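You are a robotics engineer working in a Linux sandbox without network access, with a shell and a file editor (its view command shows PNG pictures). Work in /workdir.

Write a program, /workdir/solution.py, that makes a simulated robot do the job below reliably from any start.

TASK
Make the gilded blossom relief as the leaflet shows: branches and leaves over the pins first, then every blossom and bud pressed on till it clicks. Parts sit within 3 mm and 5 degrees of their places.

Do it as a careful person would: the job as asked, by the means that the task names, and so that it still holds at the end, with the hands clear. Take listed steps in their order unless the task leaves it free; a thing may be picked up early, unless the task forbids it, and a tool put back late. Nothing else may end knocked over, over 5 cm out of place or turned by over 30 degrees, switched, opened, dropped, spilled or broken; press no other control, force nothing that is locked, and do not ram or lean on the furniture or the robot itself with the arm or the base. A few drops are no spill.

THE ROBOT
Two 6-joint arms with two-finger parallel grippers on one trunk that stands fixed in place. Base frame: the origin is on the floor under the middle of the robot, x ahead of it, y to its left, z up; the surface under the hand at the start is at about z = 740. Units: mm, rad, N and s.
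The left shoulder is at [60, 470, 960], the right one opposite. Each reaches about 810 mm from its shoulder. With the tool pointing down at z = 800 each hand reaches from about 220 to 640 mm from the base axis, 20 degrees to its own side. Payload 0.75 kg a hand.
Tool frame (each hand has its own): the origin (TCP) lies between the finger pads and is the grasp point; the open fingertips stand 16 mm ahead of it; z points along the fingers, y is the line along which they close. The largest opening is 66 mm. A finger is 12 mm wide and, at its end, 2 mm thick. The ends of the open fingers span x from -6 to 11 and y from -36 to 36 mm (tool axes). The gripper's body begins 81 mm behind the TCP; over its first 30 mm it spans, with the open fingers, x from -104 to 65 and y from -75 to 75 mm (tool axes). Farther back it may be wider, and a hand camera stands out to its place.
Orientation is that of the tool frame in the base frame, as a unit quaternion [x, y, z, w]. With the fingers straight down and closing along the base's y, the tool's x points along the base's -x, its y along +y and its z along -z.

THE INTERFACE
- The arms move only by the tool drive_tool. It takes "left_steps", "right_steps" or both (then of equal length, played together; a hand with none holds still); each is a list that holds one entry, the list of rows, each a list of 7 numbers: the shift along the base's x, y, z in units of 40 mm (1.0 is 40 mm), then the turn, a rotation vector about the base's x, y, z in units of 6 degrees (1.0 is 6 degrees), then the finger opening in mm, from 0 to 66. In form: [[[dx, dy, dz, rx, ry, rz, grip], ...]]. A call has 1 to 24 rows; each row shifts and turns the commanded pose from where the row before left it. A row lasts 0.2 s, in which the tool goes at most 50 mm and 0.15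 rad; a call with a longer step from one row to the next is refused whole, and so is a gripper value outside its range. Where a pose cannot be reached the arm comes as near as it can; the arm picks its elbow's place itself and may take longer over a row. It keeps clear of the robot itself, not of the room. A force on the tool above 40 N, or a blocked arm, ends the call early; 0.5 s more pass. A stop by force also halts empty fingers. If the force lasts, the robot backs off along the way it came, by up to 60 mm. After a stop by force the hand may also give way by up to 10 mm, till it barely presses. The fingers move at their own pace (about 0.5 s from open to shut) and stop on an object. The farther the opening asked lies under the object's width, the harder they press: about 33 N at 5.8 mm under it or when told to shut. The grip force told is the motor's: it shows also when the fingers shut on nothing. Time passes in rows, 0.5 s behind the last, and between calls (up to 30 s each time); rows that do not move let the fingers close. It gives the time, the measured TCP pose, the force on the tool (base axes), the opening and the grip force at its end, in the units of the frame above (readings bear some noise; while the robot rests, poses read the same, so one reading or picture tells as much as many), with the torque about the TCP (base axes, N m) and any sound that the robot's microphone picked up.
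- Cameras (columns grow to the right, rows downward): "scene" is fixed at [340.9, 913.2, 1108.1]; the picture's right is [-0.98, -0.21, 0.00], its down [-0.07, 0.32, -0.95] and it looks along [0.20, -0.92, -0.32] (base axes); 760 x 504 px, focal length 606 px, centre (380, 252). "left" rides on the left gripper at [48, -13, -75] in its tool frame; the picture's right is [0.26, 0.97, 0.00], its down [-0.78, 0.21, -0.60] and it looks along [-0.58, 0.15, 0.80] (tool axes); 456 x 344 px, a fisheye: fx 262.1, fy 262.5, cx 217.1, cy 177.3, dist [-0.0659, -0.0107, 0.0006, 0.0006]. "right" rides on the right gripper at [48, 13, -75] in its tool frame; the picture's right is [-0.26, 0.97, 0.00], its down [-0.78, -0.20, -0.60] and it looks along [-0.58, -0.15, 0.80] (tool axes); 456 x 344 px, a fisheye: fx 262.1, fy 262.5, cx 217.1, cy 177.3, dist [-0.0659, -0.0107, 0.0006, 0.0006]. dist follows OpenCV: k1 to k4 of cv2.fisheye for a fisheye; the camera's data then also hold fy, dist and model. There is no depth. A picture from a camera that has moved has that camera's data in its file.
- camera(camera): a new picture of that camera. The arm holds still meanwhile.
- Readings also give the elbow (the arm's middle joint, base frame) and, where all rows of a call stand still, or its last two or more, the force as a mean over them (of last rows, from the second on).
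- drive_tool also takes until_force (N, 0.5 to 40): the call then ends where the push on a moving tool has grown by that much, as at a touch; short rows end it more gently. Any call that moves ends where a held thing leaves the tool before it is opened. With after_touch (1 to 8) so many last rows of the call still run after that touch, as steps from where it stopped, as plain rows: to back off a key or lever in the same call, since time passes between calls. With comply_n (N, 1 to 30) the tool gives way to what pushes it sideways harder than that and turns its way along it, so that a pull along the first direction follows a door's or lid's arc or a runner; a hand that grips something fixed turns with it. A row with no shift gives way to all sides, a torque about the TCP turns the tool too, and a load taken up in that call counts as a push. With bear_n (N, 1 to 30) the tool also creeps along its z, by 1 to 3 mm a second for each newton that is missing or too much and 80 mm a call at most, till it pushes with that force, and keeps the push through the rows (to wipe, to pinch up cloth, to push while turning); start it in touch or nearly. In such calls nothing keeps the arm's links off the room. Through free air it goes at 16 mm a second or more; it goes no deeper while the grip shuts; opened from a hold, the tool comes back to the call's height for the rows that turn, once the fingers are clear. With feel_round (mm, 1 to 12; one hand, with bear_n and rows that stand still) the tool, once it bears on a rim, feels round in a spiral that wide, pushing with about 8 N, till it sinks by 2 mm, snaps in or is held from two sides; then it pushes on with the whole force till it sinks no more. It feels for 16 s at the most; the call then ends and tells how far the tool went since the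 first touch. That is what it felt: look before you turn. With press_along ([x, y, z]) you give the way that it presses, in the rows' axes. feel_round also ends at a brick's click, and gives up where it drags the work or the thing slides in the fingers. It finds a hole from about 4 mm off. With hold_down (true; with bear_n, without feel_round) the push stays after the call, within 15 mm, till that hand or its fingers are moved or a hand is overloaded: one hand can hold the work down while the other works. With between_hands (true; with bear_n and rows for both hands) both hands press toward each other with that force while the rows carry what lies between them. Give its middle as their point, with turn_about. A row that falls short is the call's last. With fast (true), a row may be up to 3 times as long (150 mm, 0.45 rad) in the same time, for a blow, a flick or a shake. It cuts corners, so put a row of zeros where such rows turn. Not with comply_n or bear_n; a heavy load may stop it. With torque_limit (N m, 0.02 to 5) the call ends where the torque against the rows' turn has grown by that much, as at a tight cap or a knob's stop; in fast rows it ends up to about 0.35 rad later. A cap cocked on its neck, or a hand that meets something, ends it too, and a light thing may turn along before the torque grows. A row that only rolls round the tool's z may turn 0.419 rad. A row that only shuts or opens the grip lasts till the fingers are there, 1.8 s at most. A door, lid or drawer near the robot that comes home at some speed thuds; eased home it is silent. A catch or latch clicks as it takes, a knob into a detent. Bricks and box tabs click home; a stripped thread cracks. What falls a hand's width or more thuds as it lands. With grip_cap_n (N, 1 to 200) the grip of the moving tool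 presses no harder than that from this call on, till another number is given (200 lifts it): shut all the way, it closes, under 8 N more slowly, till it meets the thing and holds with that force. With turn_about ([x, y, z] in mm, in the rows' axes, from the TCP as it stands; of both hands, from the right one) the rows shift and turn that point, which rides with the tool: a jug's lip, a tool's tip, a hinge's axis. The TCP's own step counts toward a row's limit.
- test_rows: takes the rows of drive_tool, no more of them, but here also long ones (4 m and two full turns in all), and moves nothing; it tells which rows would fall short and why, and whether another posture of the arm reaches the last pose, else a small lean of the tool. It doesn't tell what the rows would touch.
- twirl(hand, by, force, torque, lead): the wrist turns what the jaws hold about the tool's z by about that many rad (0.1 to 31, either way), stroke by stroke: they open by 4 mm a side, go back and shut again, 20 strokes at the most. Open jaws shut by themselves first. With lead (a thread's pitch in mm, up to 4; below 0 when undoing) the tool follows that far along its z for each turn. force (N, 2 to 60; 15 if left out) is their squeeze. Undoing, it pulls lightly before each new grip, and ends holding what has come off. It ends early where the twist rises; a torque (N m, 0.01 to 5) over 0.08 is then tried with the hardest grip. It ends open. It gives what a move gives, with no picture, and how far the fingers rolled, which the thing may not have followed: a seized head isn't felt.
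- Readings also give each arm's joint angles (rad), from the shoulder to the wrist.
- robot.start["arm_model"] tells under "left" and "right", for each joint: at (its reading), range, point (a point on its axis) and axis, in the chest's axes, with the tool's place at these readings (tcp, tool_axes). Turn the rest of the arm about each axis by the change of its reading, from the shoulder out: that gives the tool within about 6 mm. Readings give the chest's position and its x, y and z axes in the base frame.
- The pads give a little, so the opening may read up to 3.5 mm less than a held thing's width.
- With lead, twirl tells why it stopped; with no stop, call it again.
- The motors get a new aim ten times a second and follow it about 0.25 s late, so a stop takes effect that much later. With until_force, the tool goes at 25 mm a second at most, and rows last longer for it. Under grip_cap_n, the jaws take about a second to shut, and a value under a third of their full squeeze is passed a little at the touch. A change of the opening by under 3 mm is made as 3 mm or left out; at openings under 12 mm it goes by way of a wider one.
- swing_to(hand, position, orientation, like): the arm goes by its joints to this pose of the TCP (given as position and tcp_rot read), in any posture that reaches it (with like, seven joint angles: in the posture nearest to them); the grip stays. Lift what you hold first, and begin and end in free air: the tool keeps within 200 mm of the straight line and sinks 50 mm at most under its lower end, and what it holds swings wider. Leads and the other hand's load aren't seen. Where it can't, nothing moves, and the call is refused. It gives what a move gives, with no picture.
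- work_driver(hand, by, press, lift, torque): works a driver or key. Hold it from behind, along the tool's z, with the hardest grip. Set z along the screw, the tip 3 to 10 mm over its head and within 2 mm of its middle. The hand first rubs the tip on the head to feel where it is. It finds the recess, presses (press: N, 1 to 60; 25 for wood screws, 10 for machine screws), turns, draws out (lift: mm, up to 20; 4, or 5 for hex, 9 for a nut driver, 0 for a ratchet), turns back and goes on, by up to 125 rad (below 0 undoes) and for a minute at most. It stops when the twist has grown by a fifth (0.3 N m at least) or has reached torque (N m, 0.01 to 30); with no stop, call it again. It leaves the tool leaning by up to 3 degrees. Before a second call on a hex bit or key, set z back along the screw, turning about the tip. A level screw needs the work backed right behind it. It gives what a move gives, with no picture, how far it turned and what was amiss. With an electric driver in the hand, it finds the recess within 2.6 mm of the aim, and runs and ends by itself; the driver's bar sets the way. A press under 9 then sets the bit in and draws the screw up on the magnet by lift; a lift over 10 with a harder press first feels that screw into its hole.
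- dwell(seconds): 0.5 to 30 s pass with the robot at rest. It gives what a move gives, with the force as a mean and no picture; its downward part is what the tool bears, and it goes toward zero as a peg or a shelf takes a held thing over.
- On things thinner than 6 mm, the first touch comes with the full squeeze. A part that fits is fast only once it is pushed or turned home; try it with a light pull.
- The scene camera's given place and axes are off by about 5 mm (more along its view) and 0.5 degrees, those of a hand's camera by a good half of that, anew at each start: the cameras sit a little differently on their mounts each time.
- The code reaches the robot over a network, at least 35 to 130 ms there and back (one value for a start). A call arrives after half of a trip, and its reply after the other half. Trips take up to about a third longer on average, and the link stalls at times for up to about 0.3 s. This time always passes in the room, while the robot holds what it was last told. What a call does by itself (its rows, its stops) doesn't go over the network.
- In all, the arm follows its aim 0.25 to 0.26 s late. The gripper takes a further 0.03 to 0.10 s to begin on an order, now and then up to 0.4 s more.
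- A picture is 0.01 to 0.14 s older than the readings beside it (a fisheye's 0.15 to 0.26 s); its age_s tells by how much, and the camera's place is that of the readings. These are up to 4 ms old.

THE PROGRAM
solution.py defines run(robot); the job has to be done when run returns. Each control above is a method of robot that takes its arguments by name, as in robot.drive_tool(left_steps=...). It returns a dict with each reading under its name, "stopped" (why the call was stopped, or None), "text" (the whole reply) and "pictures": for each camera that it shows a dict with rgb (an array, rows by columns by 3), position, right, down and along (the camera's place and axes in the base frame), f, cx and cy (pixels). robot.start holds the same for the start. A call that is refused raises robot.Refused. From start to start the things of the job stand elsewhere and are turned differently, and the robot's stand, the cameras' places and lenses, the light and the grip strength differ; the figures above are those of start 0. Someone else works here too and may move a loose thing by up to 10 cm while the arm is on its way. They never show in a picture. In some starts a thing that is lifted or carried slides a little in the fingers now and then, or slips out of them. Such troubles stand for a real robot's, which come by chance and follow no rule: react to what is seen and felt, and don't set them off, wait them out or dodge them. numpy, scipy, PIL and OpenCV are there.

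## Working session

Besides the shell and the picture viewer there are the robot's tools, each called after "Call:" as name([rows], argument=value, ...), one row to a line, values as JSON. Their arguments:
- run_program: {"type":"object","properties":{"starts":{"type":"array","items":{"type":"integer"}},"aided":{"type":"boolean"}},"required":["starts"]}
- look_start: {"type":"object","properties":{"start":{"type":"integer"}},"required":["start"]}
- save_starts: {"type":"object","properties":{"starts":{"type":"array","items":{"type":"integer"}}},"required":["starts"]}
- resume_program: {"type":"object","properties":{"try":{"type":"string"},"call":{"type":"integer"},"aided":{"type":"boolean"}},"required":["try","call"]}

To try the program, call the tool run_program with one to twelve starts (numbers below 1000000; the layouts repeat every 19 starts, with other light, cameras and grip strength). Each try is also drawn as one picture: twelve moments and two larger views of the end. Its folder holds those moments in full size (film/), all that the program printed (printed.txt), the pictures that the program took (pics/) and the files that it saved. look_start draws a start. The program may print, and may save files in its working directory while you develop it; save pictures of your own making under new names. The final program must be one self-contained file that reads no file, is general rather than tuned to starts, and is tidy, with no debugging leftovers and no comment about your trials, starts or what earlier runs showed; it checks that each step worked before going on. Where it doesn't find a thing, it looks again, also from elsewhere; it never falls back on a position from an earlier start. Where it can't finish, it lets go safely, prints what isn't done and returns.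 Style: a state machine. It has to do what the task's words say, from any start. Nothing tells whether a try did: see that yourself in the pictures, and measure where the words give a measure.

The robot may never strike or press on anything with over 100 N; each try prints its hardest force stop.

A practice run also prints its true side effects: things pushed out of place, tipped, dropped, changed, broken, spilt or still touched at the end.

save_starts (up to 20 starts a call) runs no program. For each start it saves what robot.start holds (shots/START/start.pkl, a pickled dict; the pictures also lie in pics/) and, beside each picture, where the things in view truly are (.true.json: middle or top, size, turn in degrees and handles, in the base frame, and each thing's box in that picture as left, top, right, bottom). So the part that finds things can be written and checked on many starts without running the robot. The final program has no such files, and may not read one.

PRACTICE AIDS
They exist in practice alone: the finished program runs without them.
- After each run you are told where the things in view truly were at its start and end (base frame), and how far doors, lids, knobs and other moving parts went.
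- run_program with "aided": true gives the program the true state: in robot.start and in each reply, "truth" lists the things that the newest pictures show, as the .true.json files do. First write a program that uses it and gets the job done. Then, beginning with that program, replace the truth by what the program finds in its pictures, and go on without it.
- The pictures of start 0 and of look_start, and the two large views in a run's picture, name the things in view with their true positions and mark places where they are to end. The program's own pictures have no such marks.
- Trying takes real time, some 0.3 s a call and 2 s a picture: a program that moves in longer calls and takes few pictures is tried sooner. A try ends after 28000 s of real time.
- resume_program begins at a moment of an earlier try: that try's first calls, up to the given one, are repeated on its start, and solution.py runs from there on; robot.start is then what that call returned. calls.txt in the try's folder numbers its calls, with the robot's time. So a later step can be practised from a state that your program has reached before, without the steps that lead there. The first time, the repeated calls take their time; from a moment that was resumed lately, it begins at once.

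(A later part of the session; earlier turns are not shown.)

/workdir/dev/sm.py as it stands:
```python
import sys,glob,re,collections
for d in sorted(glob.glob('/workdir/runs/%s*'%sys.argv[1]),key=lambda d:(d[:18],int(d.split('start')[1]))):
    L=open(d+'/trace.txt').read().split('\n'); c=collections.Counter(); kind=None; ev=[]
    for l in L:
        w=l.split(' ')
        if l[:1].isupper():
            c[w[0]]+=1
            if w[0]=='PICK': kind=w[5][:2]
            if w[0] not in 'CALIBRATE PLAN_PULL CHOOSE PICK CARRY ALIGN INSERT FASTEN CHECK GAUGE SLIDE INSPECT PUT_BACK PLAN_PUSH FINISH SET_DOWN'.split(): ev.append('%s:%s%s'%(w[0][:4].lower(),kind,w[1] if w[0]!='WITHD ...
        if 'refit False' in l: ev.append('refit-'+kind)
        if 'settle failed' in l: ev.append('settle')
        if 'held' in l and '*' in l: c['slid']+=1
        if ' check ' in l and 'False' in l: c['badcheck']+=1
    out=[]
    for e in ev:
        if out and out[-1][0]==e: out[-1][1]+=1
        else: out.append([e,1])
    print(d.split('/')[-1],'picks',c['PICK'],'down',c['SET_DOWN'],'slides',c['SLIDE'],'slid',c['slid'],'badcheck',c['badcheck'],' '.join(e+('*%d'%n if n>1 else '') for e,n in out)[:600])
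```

Call:
run_program(starts=[70,71,72,73,74,75,76,77,78,79,80,81], aided=true)

```text
start 70: the program ran to its end; ended at 905 s after 677 calls; force stops 0; side effects: none; picture: runs/038_start70/film.png
truly, at the start (base frame, mm): gilded panel middle [532.0, 11.0, 758.0], turned -87.0 degrees; thick branch middle [301.0, 255.0, 744.0], turned -133.0 degrees; long branch middle [633.0, 343.0, 744.0], turned -97.0 degrees; forked branch middle [355.0, 453.0, 744.0], turned -73.0 degrees; bent branch middle [494.0, 343.0, 744.0], turned -106.0 degrees; leaf rosette middle [690.0, 172.0, 744.0], turned -71.0 degrees; leaf rosette middle [711.0, 256.0, 744.0], turned -77.0 degrees; leaf rosette middle [582.0, 250.0, 744.0], turned -13.0 degrees; white blossom middle [313.0, -88.0, 747.0], turned -113.0 degrees; white blossom middle [515.0, -270.0, 747.0], turned -64.0 degrees; white blossom middle [663.0, -266.0, 747.0], turned 9.0 degrees; white blossom middle [368.0, -383.0, 747.0], turned -3.0 degrees; white blossom middle [666.0, -208.0, 747.0], turned 71.0 degrees; pink blossom middle [394.0, -231.0, 747.0], turned 59.0 degrees; pink blossom middle [571.0, -336.0, 747.0], turned 89.0 degrees; pink blossom middle [456.0, -201.0, 747.0], turned 95.0 degrees
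truly, at the end (base frame, mm): gilded panel middle [352.0, -22.0, 758.0], turned -93.0 degrees; thick branch middle [296.0, 62.0, 764.0], turned -93.0 degrees; long branch middle [387.0, -87.0, 764.0], turned -93.0 degrees; forked branch middle [382.0, 54.0, 764.0], turned -93.0 degrees; bent branch middle [307.0, -80.0, 764.0], turned -93.0 degrees; leaf rosette middle [347.0, -107.0, 764.0], turned -153.0 degrees; leaf rosette middle [267.0, 22.0, 764.0], turned -153.0 degrees; leaf rosette middle [413.0, -6.0, 764.0], turned -33.0 degrees; white blossom middle [488.0, -368.0, 747.0], turned -157.0 degrees; white blossom middle [515.0, -270.0, 747.0], turned -64.0 degrees; white blossom middle [663.0, -266.0, 747.0], turned 9.0 degrees; white blossom middle [368.0, -383.0, 747.0], turned -3.0 degrees; white blossom middle [666.0, -208.0, 747.0], turned 71.0 degrees; pink blossom middle [394.0, -231.0, 747.0], turned 59.0 degrees; pink blossom middle [571.0, -336.0, 747.0], turned 89.0 degrees; pink blossom middle [515.0, -443.0, 747.0], turned 64.0 degrees
Not done, as None: bud at (-20, 60), bud at (85, 0), bud at (-40, -87), pink blossom at (-125, 36), pink blossom at (-88, -5), pink blossom at (20, 8), pink blossom at (30, 85), pink blossom at (90, -50), white blossom at (-105, -70), white blossom at (-75, 55), white blossom at (-45, -35), white blossom at (25, -55), white blossom at (75, 50).
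calls 677 views 116 clock 904.6 cpu 77 wall 849

start 71: the program ran to its end; ended at 874 s after 648 calls; force stops 0; side effects: none; picture: runs/038_start71/film.png
truly, at the start (base frame, mm): gilded panel middle [493.0, 13.0, 758.0], turned -94.0 degrees; thick branch middle [391.0, 279.0, 744.0], turned -111.0 degrees; long branch middle [586.0, 327.0, 744.0], turned -99.0 degrees; forked branch middle [570.0, 451.0, 744.0], turned -86.0 degrees; bent branch middle [536.0, 294.0, 744.0], turned -72.0 degrees; leaf rosette middle [655.0, 188.0, 744.0], turned -76.0 degrees; leaf rosette middle [728.0, 256.0, 744.0], turned -54.0 degrees; leaf rosette middle [727.0, 337.0, 744.0], turned -43.0 degrees; white blossom middle [372.0, -194.0, 747.0], turned -120.0 degrees; white blossom middle [509.0, -275.0, 747.0], turned -41.0 degrees; white blossom middle [666.0, -312.0, 747.0], turned -8.0 degrees; white blossom middle [379.0, -292.0, 747.0], turned -10.0 degrees; white blossom middle [650.0, -190.0, 747.0], turned 6.0 degrees; pink blossom middle [443.0, -239.0, 747.0], turned 69.0 degrees; pink blossom middle [439.0, -299.0, 747.0], turned 81.0 degrees; pink blossom middle [669.0, -104.0, 747.0], turned 137.0 degrees
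truly, at the end (base frame, mm): gilded panel middle [365.0, -30.0, 758.0], turned -93.0 degrees; thick branch middle [309.0, 54.0, 764.0], turned -93.0 degrees; long branch middle [400.0, -95.0, 764.0], turned -93.0 degrees; forked branch middle [394.0, 46.0, 764.0], turned -93.0 degrees; bent branch middle [320.0, -89.0, 764.0], turned -93.0 degrees; leaf rosette middle [361.0, -115.0, 764.0], turned -152.0 degrees; leaf rosette middle [426.0, -13.0, 764.0], turned -92.0 degrees; leaf rosette middle [280.0, 15.0, 764.0], turned -153.0 degrees; white blossom middle [515.0, -347.0, 747.0], turned -147.0 degrees; white blossom middle [509.0, -275.0, 747.0], turned -41.0 degrees; white blossom middle [666.0, -312.0, 747.0], turned -8.0 degrees; white blossom middle [379.0, -292.0, 747.0], turned -10.0 degrees; white blossom middle [650.0, -190.0, 747.0], turned 6.0 degrees; pink blossom middle [443.0, -239.0, 747.0], turned 69.0 degrees; pink blossom middle [439.0, -299.0, 747.0], turned 81.0 degrees; pink blossom middle [669.0, -104.0, 747.0], turned 137.0 degrees
Not done, as None: bud at (-20, 60), bud at (85, 0), bud at (-40, -87), pink blossom at (-125, 36), pink blossom at (-88, -5), pink blossom at (20, 8), pink blossom at (30, 85), pink blossom at (90, -50), white blossom at (-105, -70), white blossom at (-75, 55), white blossom at (-45, -35), white blossom at (25, -55), white blossom at (75, 50).
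calls 648 views 102 clock 874.4 cpu 50 wall 802

start 72: the program ran to its end; ended at 905 s after 670 calls; force stops 0; side effects: none; picture: runs/038_start72/film.png
truly, at the start (base frame, mm): gilded panel middle [539.0, 13.0, 758.0], turned -88.0 degrees; thick branch middle [327.0, 253.0, 744.0], turned -98.0 degrees; long branch middle [629.0, 347.0, 744.0], turned -98.0 degrees; forked branch middle [379.0, 449.0, 744.0], turned -62.0 degrees; bent branch middle [484.0, 282.0, 744.0], turned -100.0 degrees; leaf rosette middle [672.0, 208.0, 744.0], turned -73.0 degrees; leaf rosette middle [725.0, 273.0, 744.0], turned -33.0 degrees; leaf rosette middle [586.0, 253.0, 744.0], turned -50.0 degrees; white blossom middle [453.0, -181.0, 747.0], turned -101.0 degrees; white blossom middle [511.0, -254.0, 747.0], turned -47.0 degrees; white blossom middle [644.0, -343.0, 747.0], turned -36.0 degrees; white blossom middle [375.0, -384.0, 747.0], turned 12.0 degrees; white blossom middle [642.0, -216.0, 747.0], turned 15.0 degrees; pink blossom middle [362.0, -279.0, 747.0], turned 92.0 degrees; pink blossom middle [493.0, -350.0, 747.0], turned 100.0 degrees; pink blossom middle [580.0, -193.0, 747.0], turned 114.0 degrees
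truly, at the end (base frame, mm): gilded panel middle [347.0, -34.0, 758.0], turned -96.0 degrees; thick branch middle [295.0, 52.0, 764.0], turned -95.0 degrees; long branch middle [380.0, -101.0, 764.0], turned -96.0 degrees; forked branch middle [381.0, 41.0, 764.0], turned -95.0 degrees; bent branch middle [300.0, -90.0, 764.0], turned -95.0 degrees; leaf rosette middle [264.0, 14.0, 764.0], turned -155.0 degrees; leaf rosette middle [340.0, -119.0, 764.0], turned -96.0 degrees; leaf rosette middle [410.0, -20.0, 764.0], turned -34.0 degrees; white blossom middle [428.0, -253.0, 747.0], turned -107.0 degrees; white blossom middle [511.0, -254.0, 747.0], turned -47.0 degrees; white blossom middle [644.0, -343.0, 747.0], turned -36.0 degrees; white blossom middle [375.0, -384.0, 747.0], turned 12.0 degrees; white blossom middle [642.0, -216.0, 747.0], turned 15.0 degrees; pink blossom middle [362.0, -279.0, 747.0], turned 92.0 degrees; pink blossom middle [493.0, -350.0, 747.0], turned 100.0 degrees; pink blossom middle [500.0, -503.0, 747.0], turned 80.0 degrees
Not done, as None: bud at (-20, 60), bud at (85, 0), bud at (-40, -87), pink blossom at (-125, 36), pink blossom at (-88, -5), pink blossom at (20, 8), pink blossom at (30, 85), pink blossom at (90, -50), white blossom at (-105, -70), white blossom at (-75, 55), white blossom at (-45, -35), white blossom at (25, -55), white blossom at (75, 50).
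calls 670 views 108 clock 904.7 cpu 66 wall 847

start 73: the program ran to its end; ended at 850 s after 699 calls; force stops 0; side effects: none; picture: runs/038_start73/film.png
truly, at the start (base frame, mm): gilded panel middle [505.0, 29.0, 758.0], turned -82.0 degrees; thick branch middle [400.0, 292.0, 744.0], turned -112.0 degrees; long branch middle [646.0, 325.0, 744.0], turned -109.0 degrees; forked branch middle [381.0, 477.0, 744.0], turned -88.0 degrees; bent branch middle [527.0, 293.0, 744.0], turned -93.0 degrees; leaf rosette middle [678.0, 155.0, 744.0], turned -73.0 degrees; leaf rosette middle [703.0, 254.0, 744.0], turned -90.0 degrees; leaf rosette middle [735.0, 374.0, 744.0], turned -33.0 degrees; white blossom middle [327.0, -88.0, 747.0], turned -110.0 degrees; white blossom middle [430.0, -204.0, 747.0], turned -56.0 degrees; white blossom middle [607.0, -305.0, 747.0], turned -35.0 degrees; white blossom middle [322.0, -378.0, 747.0], turned 16.0 degrees; white blossom middle [682.0, -172.0, 747.0], turned 62.0 degrees; pink blossom middle [389.0, -277.0, 747.0], turned 83.0 degrees; pink blossom middle [503.0, -257.0, 747.0], turned 110.0 degrees; pink blossom middle [575.0, -173.0, 747.0], turned 136.0 degrees
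truly, at the end (base frame, mm): gilded panel middle [363.0, -28.0, 758.0], turned -87.0 degrees; thick branch middle [298.0, 50.0, 764.0], turned -87.0 degrees; long branch middle [405.0, -88.0, 764.0], turned -87.0 degrees; forked branch middle [385.0, 51.0, 764.0], turned -87.0 degrees; bent branch middle [324.0, -90.0, 764.0], turned -87.0 degrees; leaf rosette middle [274.0, 7.0, 764.0], turned -27.0 degrees; leaf rosette middle [368.0, -113.0, 764.0], turned -147.0 degrees; leaf rosette middle [422.0, -5.0, 764.0], turned -87.0 degrees; white blossom middle [462.0, -402.0, 747.0], turned -156.0 degrees; white blossom middle [511.0, -503.0, 747.0], turned -96.0 degrees; white blossom middle [607.0, -305.0, 747.0], turned -35.0 degrees; white blossom middle [322.0, -378.0, 747.0], turned 16.0 degrees; white blossom middle [682.0, -172.0, 747.0], turned 62.0 degrees; pink blossom middle [389.0, -277.0, 747.0], turned 83.0 degrees; pink blossom middle [503.0, -257.0, 747.0], turned 110.0 degrees; pink blossom middle [575.0, -173.0, 747.0], turned 136.0 degrees
Not done, as None: bud at (-20, 60), bud at (85, 0), bud at (-40, -87), pink blossom at (-125, 36), pink blossom at (-88, -5), pink blossom at (20, 8), pink blossom at (30, 85), pink blossom at (90, -50), white blossom at (-105, -70), white blossom at (-75, 55), white blossom at (-45, -35), white blossom at (25, -55), white blossom at (75, 50).
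calls 699 views 110 clock 849.7 cpu 46 wall 780

start 74: the program ran to its end; ended at 2045 s after 1115 calls; force stops 0; side effects: none; picture: runs/038_start74/film.png
truly, at the start (base frame, mm): gilded panel middle [554.0, 19.0, 758.0], turned -85.0 degrees; thick branch middle [341.0, 248.0, 744.0], turned -106.0 degrees; long branch middle [613.0, 306.0, 744.0], turned -105.0 degrees; forked branch middle [391.0, 416.0, 744.0], turned -66.0 degrees; bent branch middle [515.0, 296.0, 744.0], turned -94.0 degrees; leaf rosette middle [695.0, 224.0, 744.0], turned -101.0 degrees; leaf rosette middle [713.0, 287.0, 744.0], turned -76.0 degrees; leaf rosette middle [741.0, 372.0, 744.0], turned -53.0 degrees; white blossom middle [400.0, -158.0, 747.0], turned -91.0 degrees; white blossom middle [503.0, -258.0, 747.0], turned -49.0 degrees; white blossom middle [650.0, -295.0, 747.0], turned -58.0 degrees; white blossom middle [416.0, -332.0, 747.0], turned 12.0 degrees; white blossom middle [672.0, -200.0, 747.0], turned 45.0 degrees; pink blossom middle [333.0, -230.0, 747.0], turned 89.0 degrees; pink blossom middle [508.0, -322.0, 747.0], turned 66.0 degrees; pink blossom middle [598.0, -180.0, 747.0], turned 102.0 degrees
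truly, at the end (base frame, mm): gilded panel middle [556.0, 14.0, 758.0], turned -87.0 degrees; thick branch middle [491.0, 91.0, 764.0], turned -87.0 degrees; long branch middle [597.0, -47.0, 764.0], turned -87.0 degrees; forked branch middle [577.0, 93.0, 764.0], turned -87.0 degrees; bent branch middle [516.0, -49.0, 764.0], turned -87.0 degrees; leaf rosette middle [466.0, 49.0, 764.0], turned 94.0 degrees; leaf rosette middle [184.0, 117.0, 744.0], turned 113.0 degrees; white blossom middle [430.0, -399.0, 747.0], turned -140.0 degrees; white blossom middle [503.0, -258.0, 747.0], turned -49.0 degrees; white blossom middle [650.0, -295.0, 747.0], turned -58.0 degrees; white blossom middle [416.0, -332.0, 747.0], turned 12.0 degrees; white blossom middle [672.0, -200.0, 747.0], turned 45.0 degrees; pink blossom middle [333.0, -230.0, 747.0], turned 89.0 degrees; pink blossom middle [508.0, -322.0, 747.0], turned 66.0 degrees; pink blossom middle [506.0, -549.0, 747.0], turned 64.0 degrees; pink blossom middle [597.0, -410.0, 747.0], turned 129.0 degrees
Not done, as too many tries went wrong: leaf rosette at (85, 0), bud at (-20, 60), bud at (85, 0), bud at (-40, -87), pink blossom at (-125, 36), pink blossom at (-88, -5), pink blossom at (20, 8), pink blossom at (30, 85), pink blossom at (90, -50), white blossom at (-105, -70), white blossom at (-75, 55), white blossom at (-45, -35), white blossom at (25, -55), white blossom at (75, 50).
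calls 1115 views 217 clock 2044.8 cpu 395 wall 1828

start 75: the program ran to its end; ended at 3178 s after 1872 calls; force stops 0; side effects: none; picture: runs/038_start75/film.png
truly, at the start (base frame, mm): gilded panel middle [486.0, 1.0, 758.0], turned -87.0 degrees; thick branch middle [412.0, 289.0, 744.0], turned -144.0 degrees; long branch middle [604.0, 288.0, 744.0], turned -132.0 degrees; forked branch middle [376.0, 452.0, 744.0], turned -114.0 degrees; bent branch middle [565.0, 342.0, 744.0], turned -114.0 degrees; leaf rosette middle [708.0, 175.0, 744.0], turned -115.0 degrees; leaf rosette middle [695.0, 292.0, 744.0], turned -58.0 degrees; leaf rosette middle [701.0, 391.0, 744.0], turned -79.0 degrees; white blossom middle [331.0, -71.0, 747.0], turned -75.0 degrees; white blossom middle [516.0, -256.0, 747.0], turned -68.0 degrees; white blossom middle [630.0, -292.0, 747.0], turned -35.0 degrees; white blossom middle [343.0, -418.0, 747.0], turned -4.0 degrees; white blossom middle [638.0, -207.0, 747.0], turned 20.0 degrees; pink blossom middle [453.0, -284.0, 747.0], turned 92.0 degrees; pink blossom middle [401.0, -260.0, 747.0], turned 90.0 degrees; pink blossom middle [647.0, -128.0, 747.0], turned 110.0 degrees
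truly, at the end (base frame, mm): gilded panel middle [483.0, -6.0, 758.0], turned -91.0 degrees; thick branch middle [424.0, 75.0, 764.0], turned -91.0 degrees; long branch middle [520.0, -70.0, 764.0], turned -91.0 degrees; forked branch middle [510.0, 71.0, 764.0], turned -91.0 degrees; bent branch middle [439.0, -65.0, 764.0], turned -91.0 degrees; leaf rosette middle [543.0, 12.0, 764.0], turned 29.0 degrees; leaf rosette middle [396.0, 35.0, 764.0], turned -152.0 degrees; leaf rosette middle [481.0, -91.0, 764.0], turned 29.0 degrees; white blossom middle [449.0, 39.0, 776.0], turned -90.0 degrees; white blossom middle [532.0, -82.0, 776.0], turned -19.0 degrees; white blossom middle [415.0, 100.0, 776.0], turned 125.0 degrees; white blossom middle [428.0, -30.0, 776.0], turned 52.0 degrees; white blossom middle [540.0, 68.0, 776.0], turned 51.0 degrees; pink blossom middle [491.0, -26.0, 776.0], turned -164.0 degrees; pink blossom middle [480.0, 82.0, 776.0], turned -19.0 degrees; pink blossom middle [522.0, 118.0, 776.0], turned 127.0 degrees
The relief is made.
calls 1872 views 366 clock 3177.6 cpu 613 wall 3029

start 76: the program ran to its end; ended at 1124 s after 560 calls; force stops 0; side effects: none; picture: runs/038_start76/film.png
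truly, at the start (base frame, mm): gilded panel middle [536.0, -75.0, 758.0], turned -91.0 degrees; thick branch middle [387.0, 198.0, 744.0], turned -126.0 degrees; long branch middle [606.0, 191.0, 744.0], turned -132.0 degrees; forked branch middle [356.0, 370.0, 744.0], turned -98.0 degrees; bent branch middle [528.0, 211.0, 744.0], turned -83.0 degrees; leaf rosette middle [620.0, 125.0, 744.0], turned -111.0 degrees; leaf rosette middle [696.0, 197.0, 744.0], turned -66.0 degrees; leaf rosette middle [710.0, 306.0, 744.0], turned 0.0 degrees; white blossom middle [366.0, -298.0, 747.0], turned -85.0 degrees; white blossom middle [505.0, -373.0, 747.0], turned -57.0 degrees; white blossom middle [579.0, -425.0, 747.0], turned -44.0 degrees; white blossom middle [502.0, -548.0, 747.0], turned -11.0 degrees; white blossom middle [736.0, -284.0, 747.0], turned 12.0 degrees; pink blossom middle [442.0, -322.0, 747.0], turned 53.0 degrees; pink blossom middle [395.0, -411.0, 747.0], turned 94.0 degrees; pink blossom middle [614.0, -294.0, 747.0], turned 122.0 degrees
truly, at the end (base frame, mm): gilded panel middle [536.0, -75.0, 758.0], turned -91.0 degrees; thick branch middle [387.0, 198.0, 744.0], turned -126.0 degrees; long branch middle [606.0, 191.0, 744.0], turned -132.0 degrees; forked branch middle [356.0, 370.0, 744.0], turned -98.0 degrees; bent branch middle [528.0, 211.0, 744.0], turned -83.0 degrees; leaf rosette middle [620.0, 125.0, 744.0], turned -111.0 degrees; leaf rosette middle [696.0, 197.0, 744.0], turned -66.0 degrees; leaf rosette middle [710.0, 306.0, 744.0], turned 0.0 degrees; white blossom middle [366.0, -298.0, 747.0], turned -85.0 degrees; white blossom middle [505.0, -373.0, 747.0], turned -57.0 degrees; white blossom middle [579.0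, -425.0, 747.0], turned -44.0 degrees; white blossom middle [502.0, -548.0, 747.0], turned -11.0 degrees; white blossom middle [736.0, -284.0, 747.0], turned 12.0 degrees; pink blossom middle [442.0, -322.0, 747.0], turned 53.0 degrees; pink blossom middle [395.0, -411.0, 747.0], turned 94.0 degrees; pink blossom middle [614.0, -294.0, 747.0], turned 122.0 degrees
Not done, as too many tries went wrong: thick branch at (-75, -52), long branch at (48, 29), forked branch at (-82, 25), bent branch at (58, -52), leaf rosette at (-20, 60), leaf rosette at (85, 0), leaf rosette at (-40, -87), bud at (-20, 60), bud at (85, 0), bud at (-40, -87), pink blossom at (-125, 36), pink blossom at (-88, -5), pink blossom at (20, 8), pink blossom at (30, 85), pink blossom at (90, -50), white blossom at (-105, -70), white blossom at (-75, 55), white blossom at (-45, -35), white blossom at (25, -55), white blossom at (75, 50).
calls 560 views 121 clock 1123.8 cpu 325 wall 1096

start 77: the program ran to its end; ended at 2004 s after 1471 calls; force stops 0; side effects: none; picture: runs/038_start77/film.png
truly, at the start (base frame, mm): gilded panel middle [514.0, 31.0, 758.0], turned -76.0 degrees; thick branch middle [413.0, 306.0, 744.0], turned -114.0 degrees; long branch middle [595.0, 317.0, 744.0], turned -124.0 degrees; forked branch middle [472.0, 494.0, 744.0], turned -48.0 degrees; bent branch middle [517.0, 322.0, 744.0], turned -93.0 degrees; leaf rosette middle [701.0, 186.0, 744.0], turned -89.0 degrees; leaf rosette middle [639.0, 240.0, 744.0], turned -98.0 degrees; leaf rosette middle [715.0, 268.0, 744.0], turned -63.0 degrees; white blossom middle [396.0, -201.0, 747.0], turned -76.0 degrees; white blossom middle [519.0, -263.0, 747.0], turned -46.0 degrees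; white blossom middle [456.0, -198.0, 747.0], turned -67.0 degrees; white blossom middle [326.0, -405.0, 747.0], turned 39.0 degrees; white blossom middle [682.0, -204.0, 747.0], turned 34.0 degrees; pink blossom middle [460.0, -307.0, 747.0], turned 60.0 degrees; pink blossom middle [530.0, -355.0, 747.0], turned 98.0 degrees; pink blossom middle [575.0, -175.0, 747.0], turned 114.0 degrees
truly, at the end (base frame, mm): gilded panel middle [501.0, 19.0, 758.0], turned -75.0 degrees; thick branch middle [422.0, 82.0, 764.0], turned -75.0 degrees; long branch middle [554.0, -32.0, 764.0], turned -75.0 degrees; forked branch middle [506.0, 101.0, 764.0], turned -75.0 degrees; bent branch middle [475.0, -50.0, 764.0], turned -75.0 degrees; leaf rosette middle [522.0, -63.0, 764.0], turned -136.0 degrees; leaf rosette middle [554.0, 54.0, 764.0], turned -134.0 degrees; leaf rosette middle [406.0, 36.0, 764.0], turned 165.0 degrees; white blossom middle [454.0, -18.0, 776.0], turned 68.0 degrees; white blossom middle [407.0, 104.0, 776.0], turned 69.0 degrees; white blossom middle [456.0, 54.0, 776.0], turned -75.0 degrees; white blossom middle [568.0, -41.0, 776.0], turned 141.0 degrees; white blossom middle [536.0, 106.0, 776.0], turned -3.0 degrees; pink blossom middle [475.0, -80.0, 776.0], turned 140.0 degrees; pink blossom middle [591.0, 12.0, 776.0], turned 141.0 degrees; pink blossom middle [505.0, 150.0, 776.0], turned 142.0 degrees
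The relief is made.
calls 1471 views 236 clock 2003.9 cpu 143 wall 1881

start 78: the program ran to its end; ended at 582 s after 457 calls; force stops 0; side effects: none; picture: runs/038_start78/film.png
truly, at the start (base frame, mm): gilded panel middle [550.0, 16.0, 758.0], turned -92.0 degrees; thick branch middle [382.0, 278.0, 744.0], turned -149.0 degrees; long branch middle [622.0, 291.0, 744.0], turned -122.0 degrees; forked branch middle [441.0, 474.0, 744.0], turned -100.0 degrees; bent branch middle [510.0, 308.0, 744.0], turned -85.0 degrees; leaf rosette middle [696.0, 215.0, 744.0], turned -89.0 degrees; leaf rosette middle [686.0, 289.0, 744.0], turned -63.0 degrees; leaf rosette middle [680.0, 388.0, 744.0], turned -32.0 degrees; white blossom middle [355.0, -162.0, 747.0], turned -67.0 degrees; white blossom middle [447.0, -190.0, 747.0], turned -29.0 degrees; white blossom middle [502.0, -255.0, 747.0], turned -4.0 degrees; white blossom middle [428.0, -422.0, 747.0], turned -25.0 degrees; white blossom middle [642.0, -221.0, 747.0], turned 20.0 degrees; pink blossom middle [440.0, -249.0, 747.0], turned 65.0 degrees; pink blossom middle [564.0, -309.0, 747.0], turned 107.0 degrees; pink blossom middle [576.0, -219.0, 747.0], turned 109.0 degrees
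truly, at the end (base frame, mm): gilded panel middle [543.0, 2.0, 758.0], turned -92.0 degrees; thick branch middle [382.0, 278.0, 744.0], turned -149.0 degrees; long branch middle [622.0, 291.0, 744.0], turned -122.0 degrees; forked branch middle [441.0, 474.0, 744.0], turned -100.0 degrees; bent branch middle [510.0, 308.0, 744.0], turned -85.0 degrees; leaf rosette middle [696.0, 215.0, 744.0], turned -89.0 degrees; leaf rosette middle [686.0, 289.0, 744.0], turned -63.0 degrees; leaf rosette middle [680.0, 388.0, 744.0], turned -32.0 degrees; white blossom middle [483.0, -325.0, 747.0], turned -95.0 degrees; white blossom middle [509.0, -475.0, 747.0], turned -64.0 degrees; white blossom middle [502.0, -255.0, 747.0], turned -4.0 degrees; white blossom middle [428.0, -422.0, 747.0], turned -25.0 degrees; pink blossom middle [440.0, -249.0, 747.0], turned 65.0 degrees; pink blossom middle [564.0, -309.0, 747.0], turned 107.0 degrees; pink blossom middle [576.0, -219.0, 747.0], turned 109.0 degrees; pink blossom middle [654.0, -430.0, 747.0], turned 158.0 degrees
Not done, as too many tries went wrong: thick branch at (-75, -52), long branch at (48, 29), forked branch at (-82, 25), bent branch at (58, -52), leaf rosette at (-20, 60), leaf rosette at (85, 0), leaf rosette at (-40, -87), bud at (-20, 60), bud at (85, 0), bud at (-40, -87), pink blossom at (-125, 36), pink blossom at (-88, -5), pink blossom at (20, 8), pink blossom at (30, 85), pink blossom at (90, -50), white blossom at (-105, -70), white blossom at (-75, 55), white blossom at (-45, -35), white blossom at (25, -55), white blossom at (75, 50).
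calls 457 views 80 clock 582.2 cpu 37 wall 500

start 79: the program ran to its end; ended at 1807 s after 1394 calls; force stops 0; side effects: none; picture: runs/038_start79/film.png
truly, at the start (base frame, mm): gilded panel middle [549.0, 2.0, 758.0], turned -90.0 degrees; thick branch middle [470.0, 272.0, 744.0], turned -101.0 degrees; long branch middle [631.0, 319.0, 744.0], turned -113.0 degrees; forked branch middle [503.0, 479.0, 744.0], turned -71.0 degrees; bent branch middle [404.0, 299.0, 744.0], turned -102.0 degrees; leaf rosette middle [634.0, 207.0, 744.0], turned -76.0 degrees; leaf rosette middle [729.0, 231.0, 744.0], turned -71.0 degrees; leaf rosette middle [674.0, 308.0, 744.0], turned -75.0 degrees; white blossom middle [341.0, -80.0, 747.0], turned -120.0 degrees; white blossom middle [532.0, -265.0, 747.0], turned -63.0 degrees; white blossom middle [687.0, -340.0, 747.0], turned -60.0 degrees; white blossom middle [396.0, -397.0, 747.0], turned -32.0 degrees; white blossom middle [644.0, -228.0, 747.0], turned 36.0 degrees; pink blossom middle [372.0, -168.0, 747.0], turned 45.0 degrees; pink blossom middle [580.0, -326.0, 747.0], turned 83.0 degrees; pink blossom middle [582.0, -206.0, 747.0], turned 122.0 degrees
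truly, at the end (base frame, mm): gilded panel middle [545.0, 0.0, 758.0], turned -92.0 degrees; thick branch middle [488.0, 83.0, 764.0], turned -92.0 degrees; long branch middle [581.0, -65.0, 764.0], turned -92.0 degrees; forked branch middle [573.0, 76.0, 764.0], turned -92.0 degrees; bent branch middle [500.0, -59.0, 764.0], turned -92.0 degrees; leaf rosette middle [605.0, 17.0, 764.0], turned -92.0 degrees; leaf rosette middle [541.0, -85.0, 764.0], turned -152.0 degrees; leaf rosette middle [459.0, 43.0, 764.0], turned 88.0 degrees; white blossom middle [512.0, 46.0, 776.0], turned -92.0 degrees; white blossom middle [489.0, -23.0, 776.0], turned -21.0 degrees; white blossom middle [603.0, 72.0, 776.0], turned -20.0 degrees; white blossom middle [592.0, -77.0, 776.0], turned 52.0 degrees; white blossom middle [479.0, 108.0, 776.0], turned 126.0 degrees; pink blossom middle [629.0, -34.0, 776.0], turned 53.0 degrees; pink blossom middle [544.0, 88.0, 776.0], turned 54.0 degrees; pink blossom middle [586.0, 123.0, 776.0], turned -164.0 degrees
The relief is made.
calls 1394 views 217 clock 1807.4 cpu 145 wall 1757

start 80: the program ran to its end; ended at 2375 s after 1717 calls; force stops 0; side effects: none; picture: runs/038_start80/film.png
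truly, at the start (base frame, mm): gilded panel middle [496.0, 16.0, 758.0], turned -96.0 degrees; thick branch middle [407.0, 276.0, 744.0], turned -118.0 degrees; long branch middle [623.0, 295.0, 744.0], turned -136.0 degrees; forked branch middle [408.0, 445.0, 744.0], turned -94.0 degrees; bent branch middle [582.0, 341.0, 744.0], turned -101.0 degrees; leaf rosette middle [660.0, 167.0, 744.0], turned -67.0 degrees; leaf rosette middle [674.0, 240.0, 744.0], turned -73.0 degrees; leaf rosette middle [708.0, 382.0, 744.0], turned -25.0 degrees; white blossom middle [449.0, -183.0, 747.0], turned -91.0 degrees; white blossom middle [512.0, -266.0, 747.0], turned -64.0 degrees; white blossom middle [656.0, -364.0, 747.0], turned -33.0 degrees; white blossom middle [329.0, -276.0, 747.0], turned 10.0 degrees; white blossom middle [574.0, -261.0, 747.0], turned 33.0 degrees; pink blossom middle [449.0, -246.0, 747.0], turned 36.0 degrees; pink blossom middle [562.0, -341.0, 747.0], turned 79.0 degrees; pink blossom middle [647.0, -185.0, 747.0], turned 128.0 degrees
truly, at the end (base frame, mm): gilded panel middle [494.0, 3.0, 758.0], turned -90.0 degrees; thick branch middle [433.0, 84.0, 764.0], turned -90.0 degrees; long branch middle [532.0, -60.0, 764.0], turned -90.0 degrees; forked branch middle [519.0, 80.0, 764.0], turned -90.0 degrees; bent branch middle [451.0, -57.0, 764.0], turned -90.0 degrees; leaf rosette middle [493.0, -82.0, 764.0], turned -150.0 degrees; leaf rosette middle [406.0, 43.0, 764.0], turned -153.0 degrees; leaf rosette middle [553.0, 23.0, 764.0], turned -90.0 degrees; white blossom middle [459.0, 48.0, 776.0], turned -18.0 degrees; white blossom middle [543.0, -72.0, 776.0], turned 54.0 degrees; white blossom middle [549.0, 78.0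, 776.0], turned -163.0 degrees; white blossom middle [439.0, -22.0, 776.0], turned 53.0 degrees; white blossom middle [424.0, 108.0, 776.0], turned 127.0 degrees; pink blossom middle [443.0, -87.0, 776.0], turned 125.0 degrees; pink blossom middle [489.0, 91.0, 776.0], turned 125.0 degrees; pink blossom middle [578.0, -28.0, 776.0], turned -162.0 degrees
The relief is made.
calls 1717 views 268 clock 2374.5 cpu 218 wall 2262

start 81: the program ran to its end; ended at 2227 s after 1549 calls; force stops 0; side effects: none; picture: runs/038_start81/film.png
truly, at the start (base frame, mm): gilded panel middle [496.0, 37.0, 758.0], turned -83.0 degrees; thick branch middle [438.0, 298.0, 744.0], turned -114.0 degrees; long branch middle [595.0, 317.0, 744.0], turned -124.0 degrees; forked branch middle [489.0, 496.0, 744.0], turned -77.0 degrees; bent branch middle [527.0, 316.0, 744.0], turned -98.0 degrees; leaf rosette middle [669.0, 215.0, 744.0], turned -109.0 degrees; leaf rosette middle [664.0, 294.0, 744.0], turned -79.0 degrees; leaf rosette middle [724.0, 319.0, 744.0], turned -68.0 degrees; white blossom middle [319.0, -79.0, 747.0], turned -103.0 degrees; white blossom middle [511.0, -262.0, 747.0], turned -49.0 degrees; white blossom middle [711.0, -226.0, 747.0], turned -56.0 degrees; white blossom middle [320.0, -296.0, 747.0], turned -24.0 degrees; white blossom middle [649.0, -183.0, 747.0], turned 34.0 degrees; pink blossom middle [416.0, -191.0, 747.0], turned 72.0 degrees; pink blossom middle [515.0, -375.0, 747.0], turned 117.0 degrees; pink blossom middle [569.0, -198.0, 747.0], turned 123.0 degrees
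truly, at the end (base frame, mm): gilded panel middle [487.0, 39.0, 758.0], turned -82.0 degrees; thick branch middle [416.0, 111.0, 764.0], turned -82.0 degrees; long branch middle [533.0, -18.0, 764.0], turned -82.0 degrees; forked branch middle [502.0, 119.0, 764.0], turned -82.0 degrees; bent branch middle [453.0, -26.0, 764.0], turned -82.0 degrees; leaf rosette middle [395.0, 67.0, 764.0], turned 38.0 degrees; leaf rosette middle [543.0, 67.0, 764.0], turned -142.0 degrees; leaf rosette middle [498.0, -45.0, 764.0], turned 98.0 degrees; white blossom middle [436.0, 7.0, 776.0], turned -82.0 degrees; white blossom middle [446.0, 79.0, 776.0], turned 62.0 degrees; white blossom middle [531.0, 121.0, 776.0], turned 62.0 degrees; white blossom middle [546.0, -28.0, 776.0], turned 61.0 degrees; white blossom middle [404.0, 134.0, 776.0], turned -10.0 degrees; pink blossom middle [449.0, -57.0, 776.0], turned 134.0 degrees; pink blossom middle [575.0, 21.0, 776.0], turned 134.0 degrees; pink blossom middle [497.0, 20.0, 776.0], turned -153.0 degrees
The relief is made.
calls 1549 views 254 clock 2226.9 cpu 197 wall 2061
```

```bash
cd /workdir/dev; python3 sm.py 038; sed -n 9,400p ../runs/038_start76/trace.txt | grep -v "panel False\|parts  missing" | cut -c1-200 | head -130
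```

```text
038_start70 picks 17 down 7 slides 2 slid 3 badcheck 2 sear:None#51 forc:beRAKE plan:be#350 forc:beRAKE plan:be#375 rake:be#387 forc:beRAKE plan:be#408 rake:be#417 refit-le hunt:le#443 refit-le hunt:le#536
038_start71 picks 14 down 5 slides 2 slid 0 badcheck 6 sear:None#51 forc:beRAKE plan:be#284 forc:beRAKE plan:be#308 forc:beRAKE plan:be#332 rake:be#342 forc:beRAKE plan:be#362 rake:be#371 refit-le hunt:le#396 with:be
038_start72 picks 16 down 6 slides 2 slid 1 badcheck 6 forc:beRAKE plan:be#345 forc:beRAKE plan:be#370 rake:be#383 forc:beRAKE plan:be#405 rake:be#415 refit-le hunt:le#440 refit-le hunt:le#456
038_start73 picks 16 down 8 slides 3 slid 1 badcheck 6 sear:None#51 forc:beRAKE plan:be#402 forc:beRAKE plan:be#429 rake:be#440 forc:beRAKE plan:be#460 rake:be#470
038_start74 picks 18 down 8 slides 5 slid 3 badcheck 0 inje:lolong reco:lo#226 hunt:lo#226 hunt:lo#258 inje:bebent reco:be#370 hunt:be#370 hunt:be#406 inje:leleaf reco:le#585 hunt:le#585 inje:leleaf reco:le#698 hunt:le#698 drag:le#711 hunt:le#711 drag:le#724 hunt:le#724 drag:le#737 hunt:le#737 drag:le#750 hunt:le#750 drag:le#768 hunt:le#768 drag:le#785 hunt:le#785 drag:le#799 hunt:le#799 drag:le#813 hunt:le#813 drag:le#830 hunt:le#830 drag:le#847 hunt:le#847 drag:le#886 hunt:le#886 drag:le#904 hunt:le#904 drag:le#918 hunt:le#918 drag:le#936 hunt:le#936 drag:le#950 hunt:le#950 drag:le#969 hunt:le#969 drag:le#987 hunt:le#987 drag:le#1003 hunt:le#100
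038_start75 picks 40 down 11 slides 4 slid 9 badcheck 1 sear:None#51 inje:ththick reco:th#158 hunt:th#158 sear:th#295 sear:be#495 sear:be#571 reco:th#678 hunt:th#678 refit-th hunt:th#693 refit-th hunt:th#706 refit-th hunt:th#718 hunt:th#755 inje:leleaf reco:le#839 hunt:le#839 hunt:le#871 inje:leleaf reco:le#944 hunt:le#944 hunt:le#976 inje:whwhite reco:wh#1194 hunt:wh#1194 hunt:wh#1231 inje:whwhite reco:wh#1295 hunt:wh#1295 hunt:wh#1332 inje:pipink reco:pi#1506 hunt:pi#1506 hunt:pi#1544
038_start76 picks 21 down 0 slides 0 slid 0 badcheck 0 hunt:lo#64 hunt:le#89 hunt:th#117 hunt:lo#143 hunt:le#166 hunt:th#192 hunt:lo#214 hunt:le#237 hunt:th#263 hunt:lo#285 hunt:le#309 hunt:th#332 hunt:lo#355 hunt:le#378 hunt:th#400 hunt:lo#424 hunt:le#449 hunt:th#473 hunt:lo#497 hunt:le#524 hunt:th#548
038_start77 picks 36 down 10 slides 5 slid 7 badcheck 1 sear:None#51 inje:leleaf reco:le#541 hunt:le#541 inje:whwhite reco:wh#648 hunt:wh#648 inje:whwhite reco:wh#743 hunt:wh#743 inje:whwhite reco:wh#842 hunt:wh#842 hunt:wh#876 with:pi*2 inje:pipink reco:pi#1074 hunt:pi#1074 hunt:pi#1111 hunt:pi#1143 inje:bubud reco:bu#1246 hunt:bu#1246 hunt:bu#1280
038_start78 picks 24 down 3 slides 5 slid 0 badcheck 0 settle*21
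038_start79 picks 32 down 8 slides 6 slid 12 badcheck 1 settle inje:lolong reco:lo#215 hunt:lo#215 inje:leleaf reco:le#426 hunt:le#426 hunt:le#464 hunt:le#498 inje:leleaf reco:le#610 hunt:le#610 settle with:wh with:pi inje:pipink reco:pi#1041 hunt:pi#1041 hunt:pi#1077 hunt:pi#1109
038_start80 picks 41 down 13 slides 4 slid 10 badcheck 1 sear:None#51 inje:ththick reco:th#160 hunt:th#160 hunt:th#196 inje:leleaf reco:le#403 hunt:le#403 hunt:tu#442 hunt:le#475 hunt:le#510 with:le refit-le hunt:le#596 inje:whwhite reco:wh#809 hunt:wh#809 hunt:wh#843 hunt:wh#879 inje:whwhite reco:wh#1019 hunt:wh#1019 hunt:wh#1055 with:wh inje:pipink reco:pi#1143 hunt:pi#1143 hunt:pi#1178 inje:pipink reco:pi#1361 hunt:pi#1361 hunt:pi#1392 with:bu reco:bu#1576 hunt:bu#1576 hunt:bu#1611
038_start81 picks 40 down 12 slides 4 slid 9 badcheck 3 reco:th#176 hunt:th#176 inje:lolong reco:lo#237 hunt:lo#237 inje:leleaf reco:le#439 hunt:le#439 hunt:tu#475 hunt:le#509 hunt:le#543 inje:whwhite reco:wh#810 hunt:wh#810 hunt:wh#848 with:pi inje:pipink reco:pi#1075 hunt:pi#1075 hunt:pi#1110 inje:bubud reco:bu#1245 hunt:bu#1245 hunt:bu#1278 refit-bu hunt:bu#1343 inje:bubud reco:bu#1414 hunt:bu#1414 hunt:bu#1447
  v8 panel True 0.98 398 [537.1 -75.0 740.8 -91.9] [-0.1 0.1 0.2 -0.8 -0.5 -0.2] [-0.5 0.5 -0.6 0.7 0.7 4.1]
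  v9 panel True 0.85 152 [537.6 -75.1 740.6 -91.6] [0.0 -0.0 0.3 0.4 0.9 -0.2] [-0.5 0.5 -0.6 0.7 0.7 3.9]
  v9 parts bu wh bu bu pi pi wh pi pi wh missing ['th', 'lo', 'fo', 'be', 'le', 'pi', 'wh'] 10
  v10 panel True 0.90 174 [537.7 -75.5 740.7 -91.7] [-0.0 -0.1 -0.1 1.2 0.1 -0.8] [-0.5 0.5 -0.7 0.7 0.7 3.9]
  v10 parts bu bu wh pi pi wh wh pi missing ['th', 'lo', 'fo', 'be', 'le'] 13
  v11 panel True 0.93 53 [537.1 -77.3 740.6 -91.7] [-0.1 -0.2 0.1 3.4 -1.5 -2.0] [-0.5 0.5 -0.7 0.8 0.7 3.9]
  v11 parts bu bu wh wh wh pi pi pi missing ['th', 'lo', 'fo', 'be', 'le'] 13
  v12 panel True 0.98 288 [536.8 -75.8 740.5 -91.8] [0.0 0.2 -0.1 -3.0 -0.4 0.7] [-0.5 0.4 -0.6 0.8 0.7 4.0]
  v12 parts pi bu pi wh missing ['th', 'lo', 'fo', 'be', 'le'] 13
  v13 panel True 0.77 36 [537.2 -75.4 740.5 -91.9] [0.0 0.0 -0.1 -0.8 0.7 -0.2] [-2.2 0.6 -0.7 6.0 -1.1 1.4]
  v13 parts be lo fo le missing ['th', 'le'] 17
  v14 panel True 0.89 39 [537.3 -73.9 740.6 -92.0] [0.0 0.1 -0.0 -2.6 0.4 -0.9] [-2.2 0.6 -0.7 6.0 -1.0 1.4]
  v14 parts le lo be le missing ['th'] 19
  v15 parts be missing ['th'] 19
  v16 panel True 0.76 265 [537.4 -75.2 740.6 -91.9] [0.1 -0.1 0.0 2.0 0.4 0.8] [-2.2 0.6 -0.6 6.0 -1.0 1.3]
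  v16 parts th be missing [] 20
PLAN_PULL #51 t105 sb0
PICK #51 t105 sb0 left long branch [613 210 739] tilt 18 -> [485 325]
  v17 refit True 0.94 387 [0.4 0.0 -0.5 0.1 2.1 -0.1]
  v18 refit True 0.80 268 [0.3 -0.1 0.5 0.9 -1.3 -0.5]
    shut 0.0
HUNT #64 t124 sb1
  v19 fallen1 long branch: 0.96 272 [614 209 -3] lean 1 | 0.55 156 [597 204 29] lean 91
  v21 fallen2 long branch: 0.93 727 [613 209 -3] lean 0 | 0.31 204 [603 213 22] lean 127
  ADDED long branch [613 209 743] lean 0 floor 0.0  TRUE [606 191 744] tilt 0
PLAN_PULL #76 t157 sb1
PICK #76 t157 sb1 left leaf rosette [624 124 740] tilt 32 -> [460 225]
  v22 refit True 0.91 112 [-0.0 0.2 -1.1 -1.3 1.1 -0.7]
  v23 refit True 0.93 115 [0.2 0.3 0.1 -1.0 0.1 -1.8]
    shut 0.0
HUNT #89 t180 sb2
  v24 fallen1 leaf rosette: 0.89 71 [622 126 1] lean 4 | 0.85 67 [622 126 11] lean 178
  v25 panel True 0.91 131 [536.5 -72.1 740.4 -91.7] [-0.1 0.1 0.1 -2.2 -0.8 -1.2] 
  v26 panel True 0.71 85 [537.2 -74.1 740.0 -91.7] [-0.0 -0.0 0.0 2.5 0.6 -0.3] 
  v26 fallen2 leaf rosette: 0.93 190 [622 125 -2] lean 2 | 0.77 155 [622 125 7] lean 174
  ADDED leaf rosette [622 125 743] lean 2 floor 0.0  TRUE [620 125 744] tilt 0
PLAN_PULL #101 t204 sb2
PICK #101 t204 sb2 left thick branch [393 189 741] tilt 0 -> [410 200]
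  v27 refit True 0.91 271 [-0.0 -0.0 0.0 -1.1 -1.0 0.1]
  v28 refit True 0.79 289 [-0.0 -0.1 0.0 0.6 0.3 -0.5]
    shut 0.0
HUNT #117 t228 sb3
  v29 panel True 0.62 206 [537.6 -73.7 740.1 -91.7] [-0.0 -0.0 0.0 -0.6 1.0 0.3] 
  v29 fallen1 thick branch: 0.95 199 [391 194 3] lean 9 | 0.85 182 [393 193 3] lean 26
  v31 panel True 0.74 186 [537.1 -73.8 739.9 -91.9] [0.0 -0.0 -0.2 0.3 -0.7 0.1] 
  v31 fallen2 thick branch: 0.98 513 [393 190 -0] lean 0 | 0.65 340 [394 191 3] lean 44
  ADDED thick branch [393 191 745] lean 0 floor 0.0  TRUE [387 198 744] tilt 0
PLAN_PULL #129 t256 sb3
PICK #129 t256 sb3 left long branch [613 209 740] tilt 18 -> [485 325]
  v32 refit True 0.92 375 [-0.2 0.3 -0.2 -0.3 -1.5 -1.5]
  v33 refit True 0.81 252 [0.0 0.0 -0.1 1.5 -1.4 -1.6]
    shut 0.0
HUNT #143 t280 sb4
  v34 fallen1 long branch: 0.95 264 [614 210 -3] lean 0 | 0.53 172 [604 205 11] lean 40
  v36 fallen2 long branch: 0.92 675 [613 209 -2] lean 0 | 0.34 242 [611 209 8] lean 175
  ADDED long branch [613 209 743] lean 0 floor 0.0  TRUE [606 191 744] tilt 0
PLAN_PULL #155 t311 sb4
PICK #155 t311 sb4 left leaf rosette [622 125 740] tilt 38 -> [460 225]
  v37 refit True 0.96 111 [0.2 0.1 -0.5 -0.6 -1.5 -0.5]
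  v38 refit True 0.88 121 [0.2 0.2 0.5 0.5 -0.4 -0.6]
    shut 0.0
HUNT #166 t331 sb5
  v39 fallen1 leaf rosette: 0.89 70 [623 126 1] lean 4 | 0.80 66 [623 126 11] lean 179
  v41 panel True 0.72 88 [537.3 -74.8 739.5 -91.8] [0.1 -0.2 0.1 2.7 0.8 0.8] 
  v41 fallen2 leaf rosette: 0.92 194 [623 124 -2] lean 2 | 0.73 154 [623 124 7] lean 175
  ADDED leaf rosette [623 124 743] lean 2 floor 0.0  TRUE [620 125 744] tilt 0
PLAN_PULL #177 t354 sb5
PICK #177 t354 sb5 left thick branch [393 190 740] tilt 10 -> [410 200]
  v42 refit True 0.92 263 [0.1 0.0 0.1 0.2 -0.4 -0.2]
  v43 refit True 0.88 306 [0.1 0.0 -0.2 0.8 0.3 -0.7]
    shut 0.0
HUNT #192 t378 sb6
  v44 panel True 0.55 148 [538.1 -73.7 739.6 -91.7] [0.1 -0.0 0.2 -1.8 2.4 0.6] 
  v44 fallen1 thick branch: 0.91 197 [394 192 1] lean 1 | 0.89 188 [393 193 3] lean 21
  v46 fallen2 thick branch: 0.97 542 [393 191 -0] lean 1 | 0.78 449 [394 190 0] lean 30
  ADDED thick branch [393 191 744] lean 1 floor 0.0  TRUE [387 198 744] tilt 0
PLAN_PULL #203 t402 sb6
PICK #203 t402 sb6 left long branch [613 209 740] tilt 25 -> [485 325]
  v47 refit True 0.95 363 [-0.1 0.1 -0.1 0.3 -0.8 -1.2]
  v48 refit True 0.85 255 [0.3 0.0 0.2 0.5 0.4 -0.8]
    shut 0.0
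HUNT #214 t425 sb7
  v49 fallen1 long branch: 0.94 274 [614 210 -3] lean 0 | 0.40 107 [592 220 37] lean 93
  v51 fallen2 long branch: 0.98 717 [613 210 -2] lean 0 | 0.33 246 [609 210 9] lean 176
  ADDED long branch [613 210 743] lean 0 floor 0.0  TRUE [606 191 744] tilt 0
PLAN_PULL #225 t456 sb7
PICK #225 t456 sb7 left leaf rosette [623 124 739] tilt 38 -> [460 225]
  v52 refit True 0.94 105 [0.1 0.2 -0.3 0.7 1.1 -0.7]
  v53 refit True 0.86 113 [-0.1 0.2 -0.1 -0.1 -0.3 0.0]
    shut 0.0
HUNT #237 t478 sb8
  v54 fallen1 leaf rosette: 0.92 56 [619 125 2] lean 4 | 0.83 58 [616 125 14] lean 175
  v55 panel True 0.70 84 [537.4 -74.3 739.5 -91.8] [-0.0 -0.0 0.0 0.7 0.0 -0.2] 
  v56 panel True 0.91 129 [537.1 -72.5 739.3 -91.7] [-0.0 0.0 0.1 -2.3 -0.5 -0.7] 
  v56 fallen2 leaf rosette: 0.90 189 [623 125 -1] lean 2 | 0.75 153 [623 126 8] lean 174
  ADDED leaf rosette [623 125 743] lean 2 floor 0.0  TRUE [620 125 744] tilt 0
PLAN_PULL #249 t498 sb8
PICK #249 t498 sb8 left thick branch [393 191 740] tilt 0 -> [410 200]
  v57 refit True 0.91 251 [0.0 0.0 -0.0 0.3 -0.2 0.0]
  v58 refit True 0.83 286 [-0.3 0.3 0.1 -0.2 -2.6 -2.1]
    shut 0.0
HUNT #263 t517 sb9
  v59 panel True 0.69 109 [537.2 -73.4 739.1 -91.9] [-0.0 -0.0 -0.2 1.4 -0.4 -0.4] 
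  v59 fallen1 thick branch: 0.94 202 [391 192 1] lean 12 | 0.82 178 [393 192 2] lean 26
  v61 fallen2 thick branch: 0.98 529 [393 191 -0] lean 0 | 0.58 295 [395 191 2] lean 47
  ADDED thick branch [393 191 744] lean 0 floor 0.0  TRUE [387 198 744] tilt 0
PLAN_PULL #274 t544 sb9
PICK #274 t544 sb9 left long branch [613 210 740] tilt 25 -> [485 325]
  v62 refit True 0.93 359 [-0.1 0.1 -0.3 0.8 -0.3 -1.0]
  v63 refit True 0.85 261 [0.3 -0.1 0.0 0.5 -0.1 -0.7]
    shut 0.0
HUNT #285 t562 sb10
  v64 panel True 0.68 100 [537.1 -72.8 739.1 -91.7] [-0.0 0.1 0.0 -0.8 -0.7 -0.7] 
  v64 fallen1 long branch: 0.94 257 [612 210 -2] lean 1 | 0.56 157 [602 226 22] lean 16
  v66 fallen2 long branch: 0.92 682 [614 211 -1] lean 0 | 0.34 247 [609 207 10] lean 175
  ADDED long branch [614 211 743] lean 0 floor 0.0  TRUE [606 191 744] tilt 0
PLAN_PULL #296 t588 sb10
PICK #296 t588 sb10 left leaf rosette [623 125 739] tilt 25 -> [460 225]
  v67 refit True 0.90 124 [-0.0 -0.1 0.2 -0.4 -0.6 -0.8]
  v68 refit True 0.85 143 [0.0 -0.3 -0.3 -0.4 0.3 -0.4]
    shut 0.0
HUNT #309 t611 sb11
  v69 fallen1 leaf rosette: 0.88 66 [622 127 1] lean 3 | 0.73 58 [621 130 13] lean 176
  v71 panel True 0.75 88 [537.4 -73.4 739.0 -91.8] [-0.0 -0.0 -0.0 1.4 -0.4 -0.2] 
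  v71 fallen2 leaf rosette: 0.86 199 [623 126 -1] lean 2 | 0.68 159 [624 126 10] lean 175
  ADDED leaf rosette [623 126 743] lean 2 floor 0.0  TRUE [620 125 744] tilt 0
PLAN_PULL #320 t633 sb11
PICK #320 t633 sb11 left thick branch [393 191 739] tilt 0 -> [410 200]
  v72 refit True 0.94 276 [0.0 -0.1 0.1 0.8 -0.6 0.2]
  v73 refit True 0.83 302 [-0.0 -0.1 -0.1 0.1 -0.2 -0.4]
```

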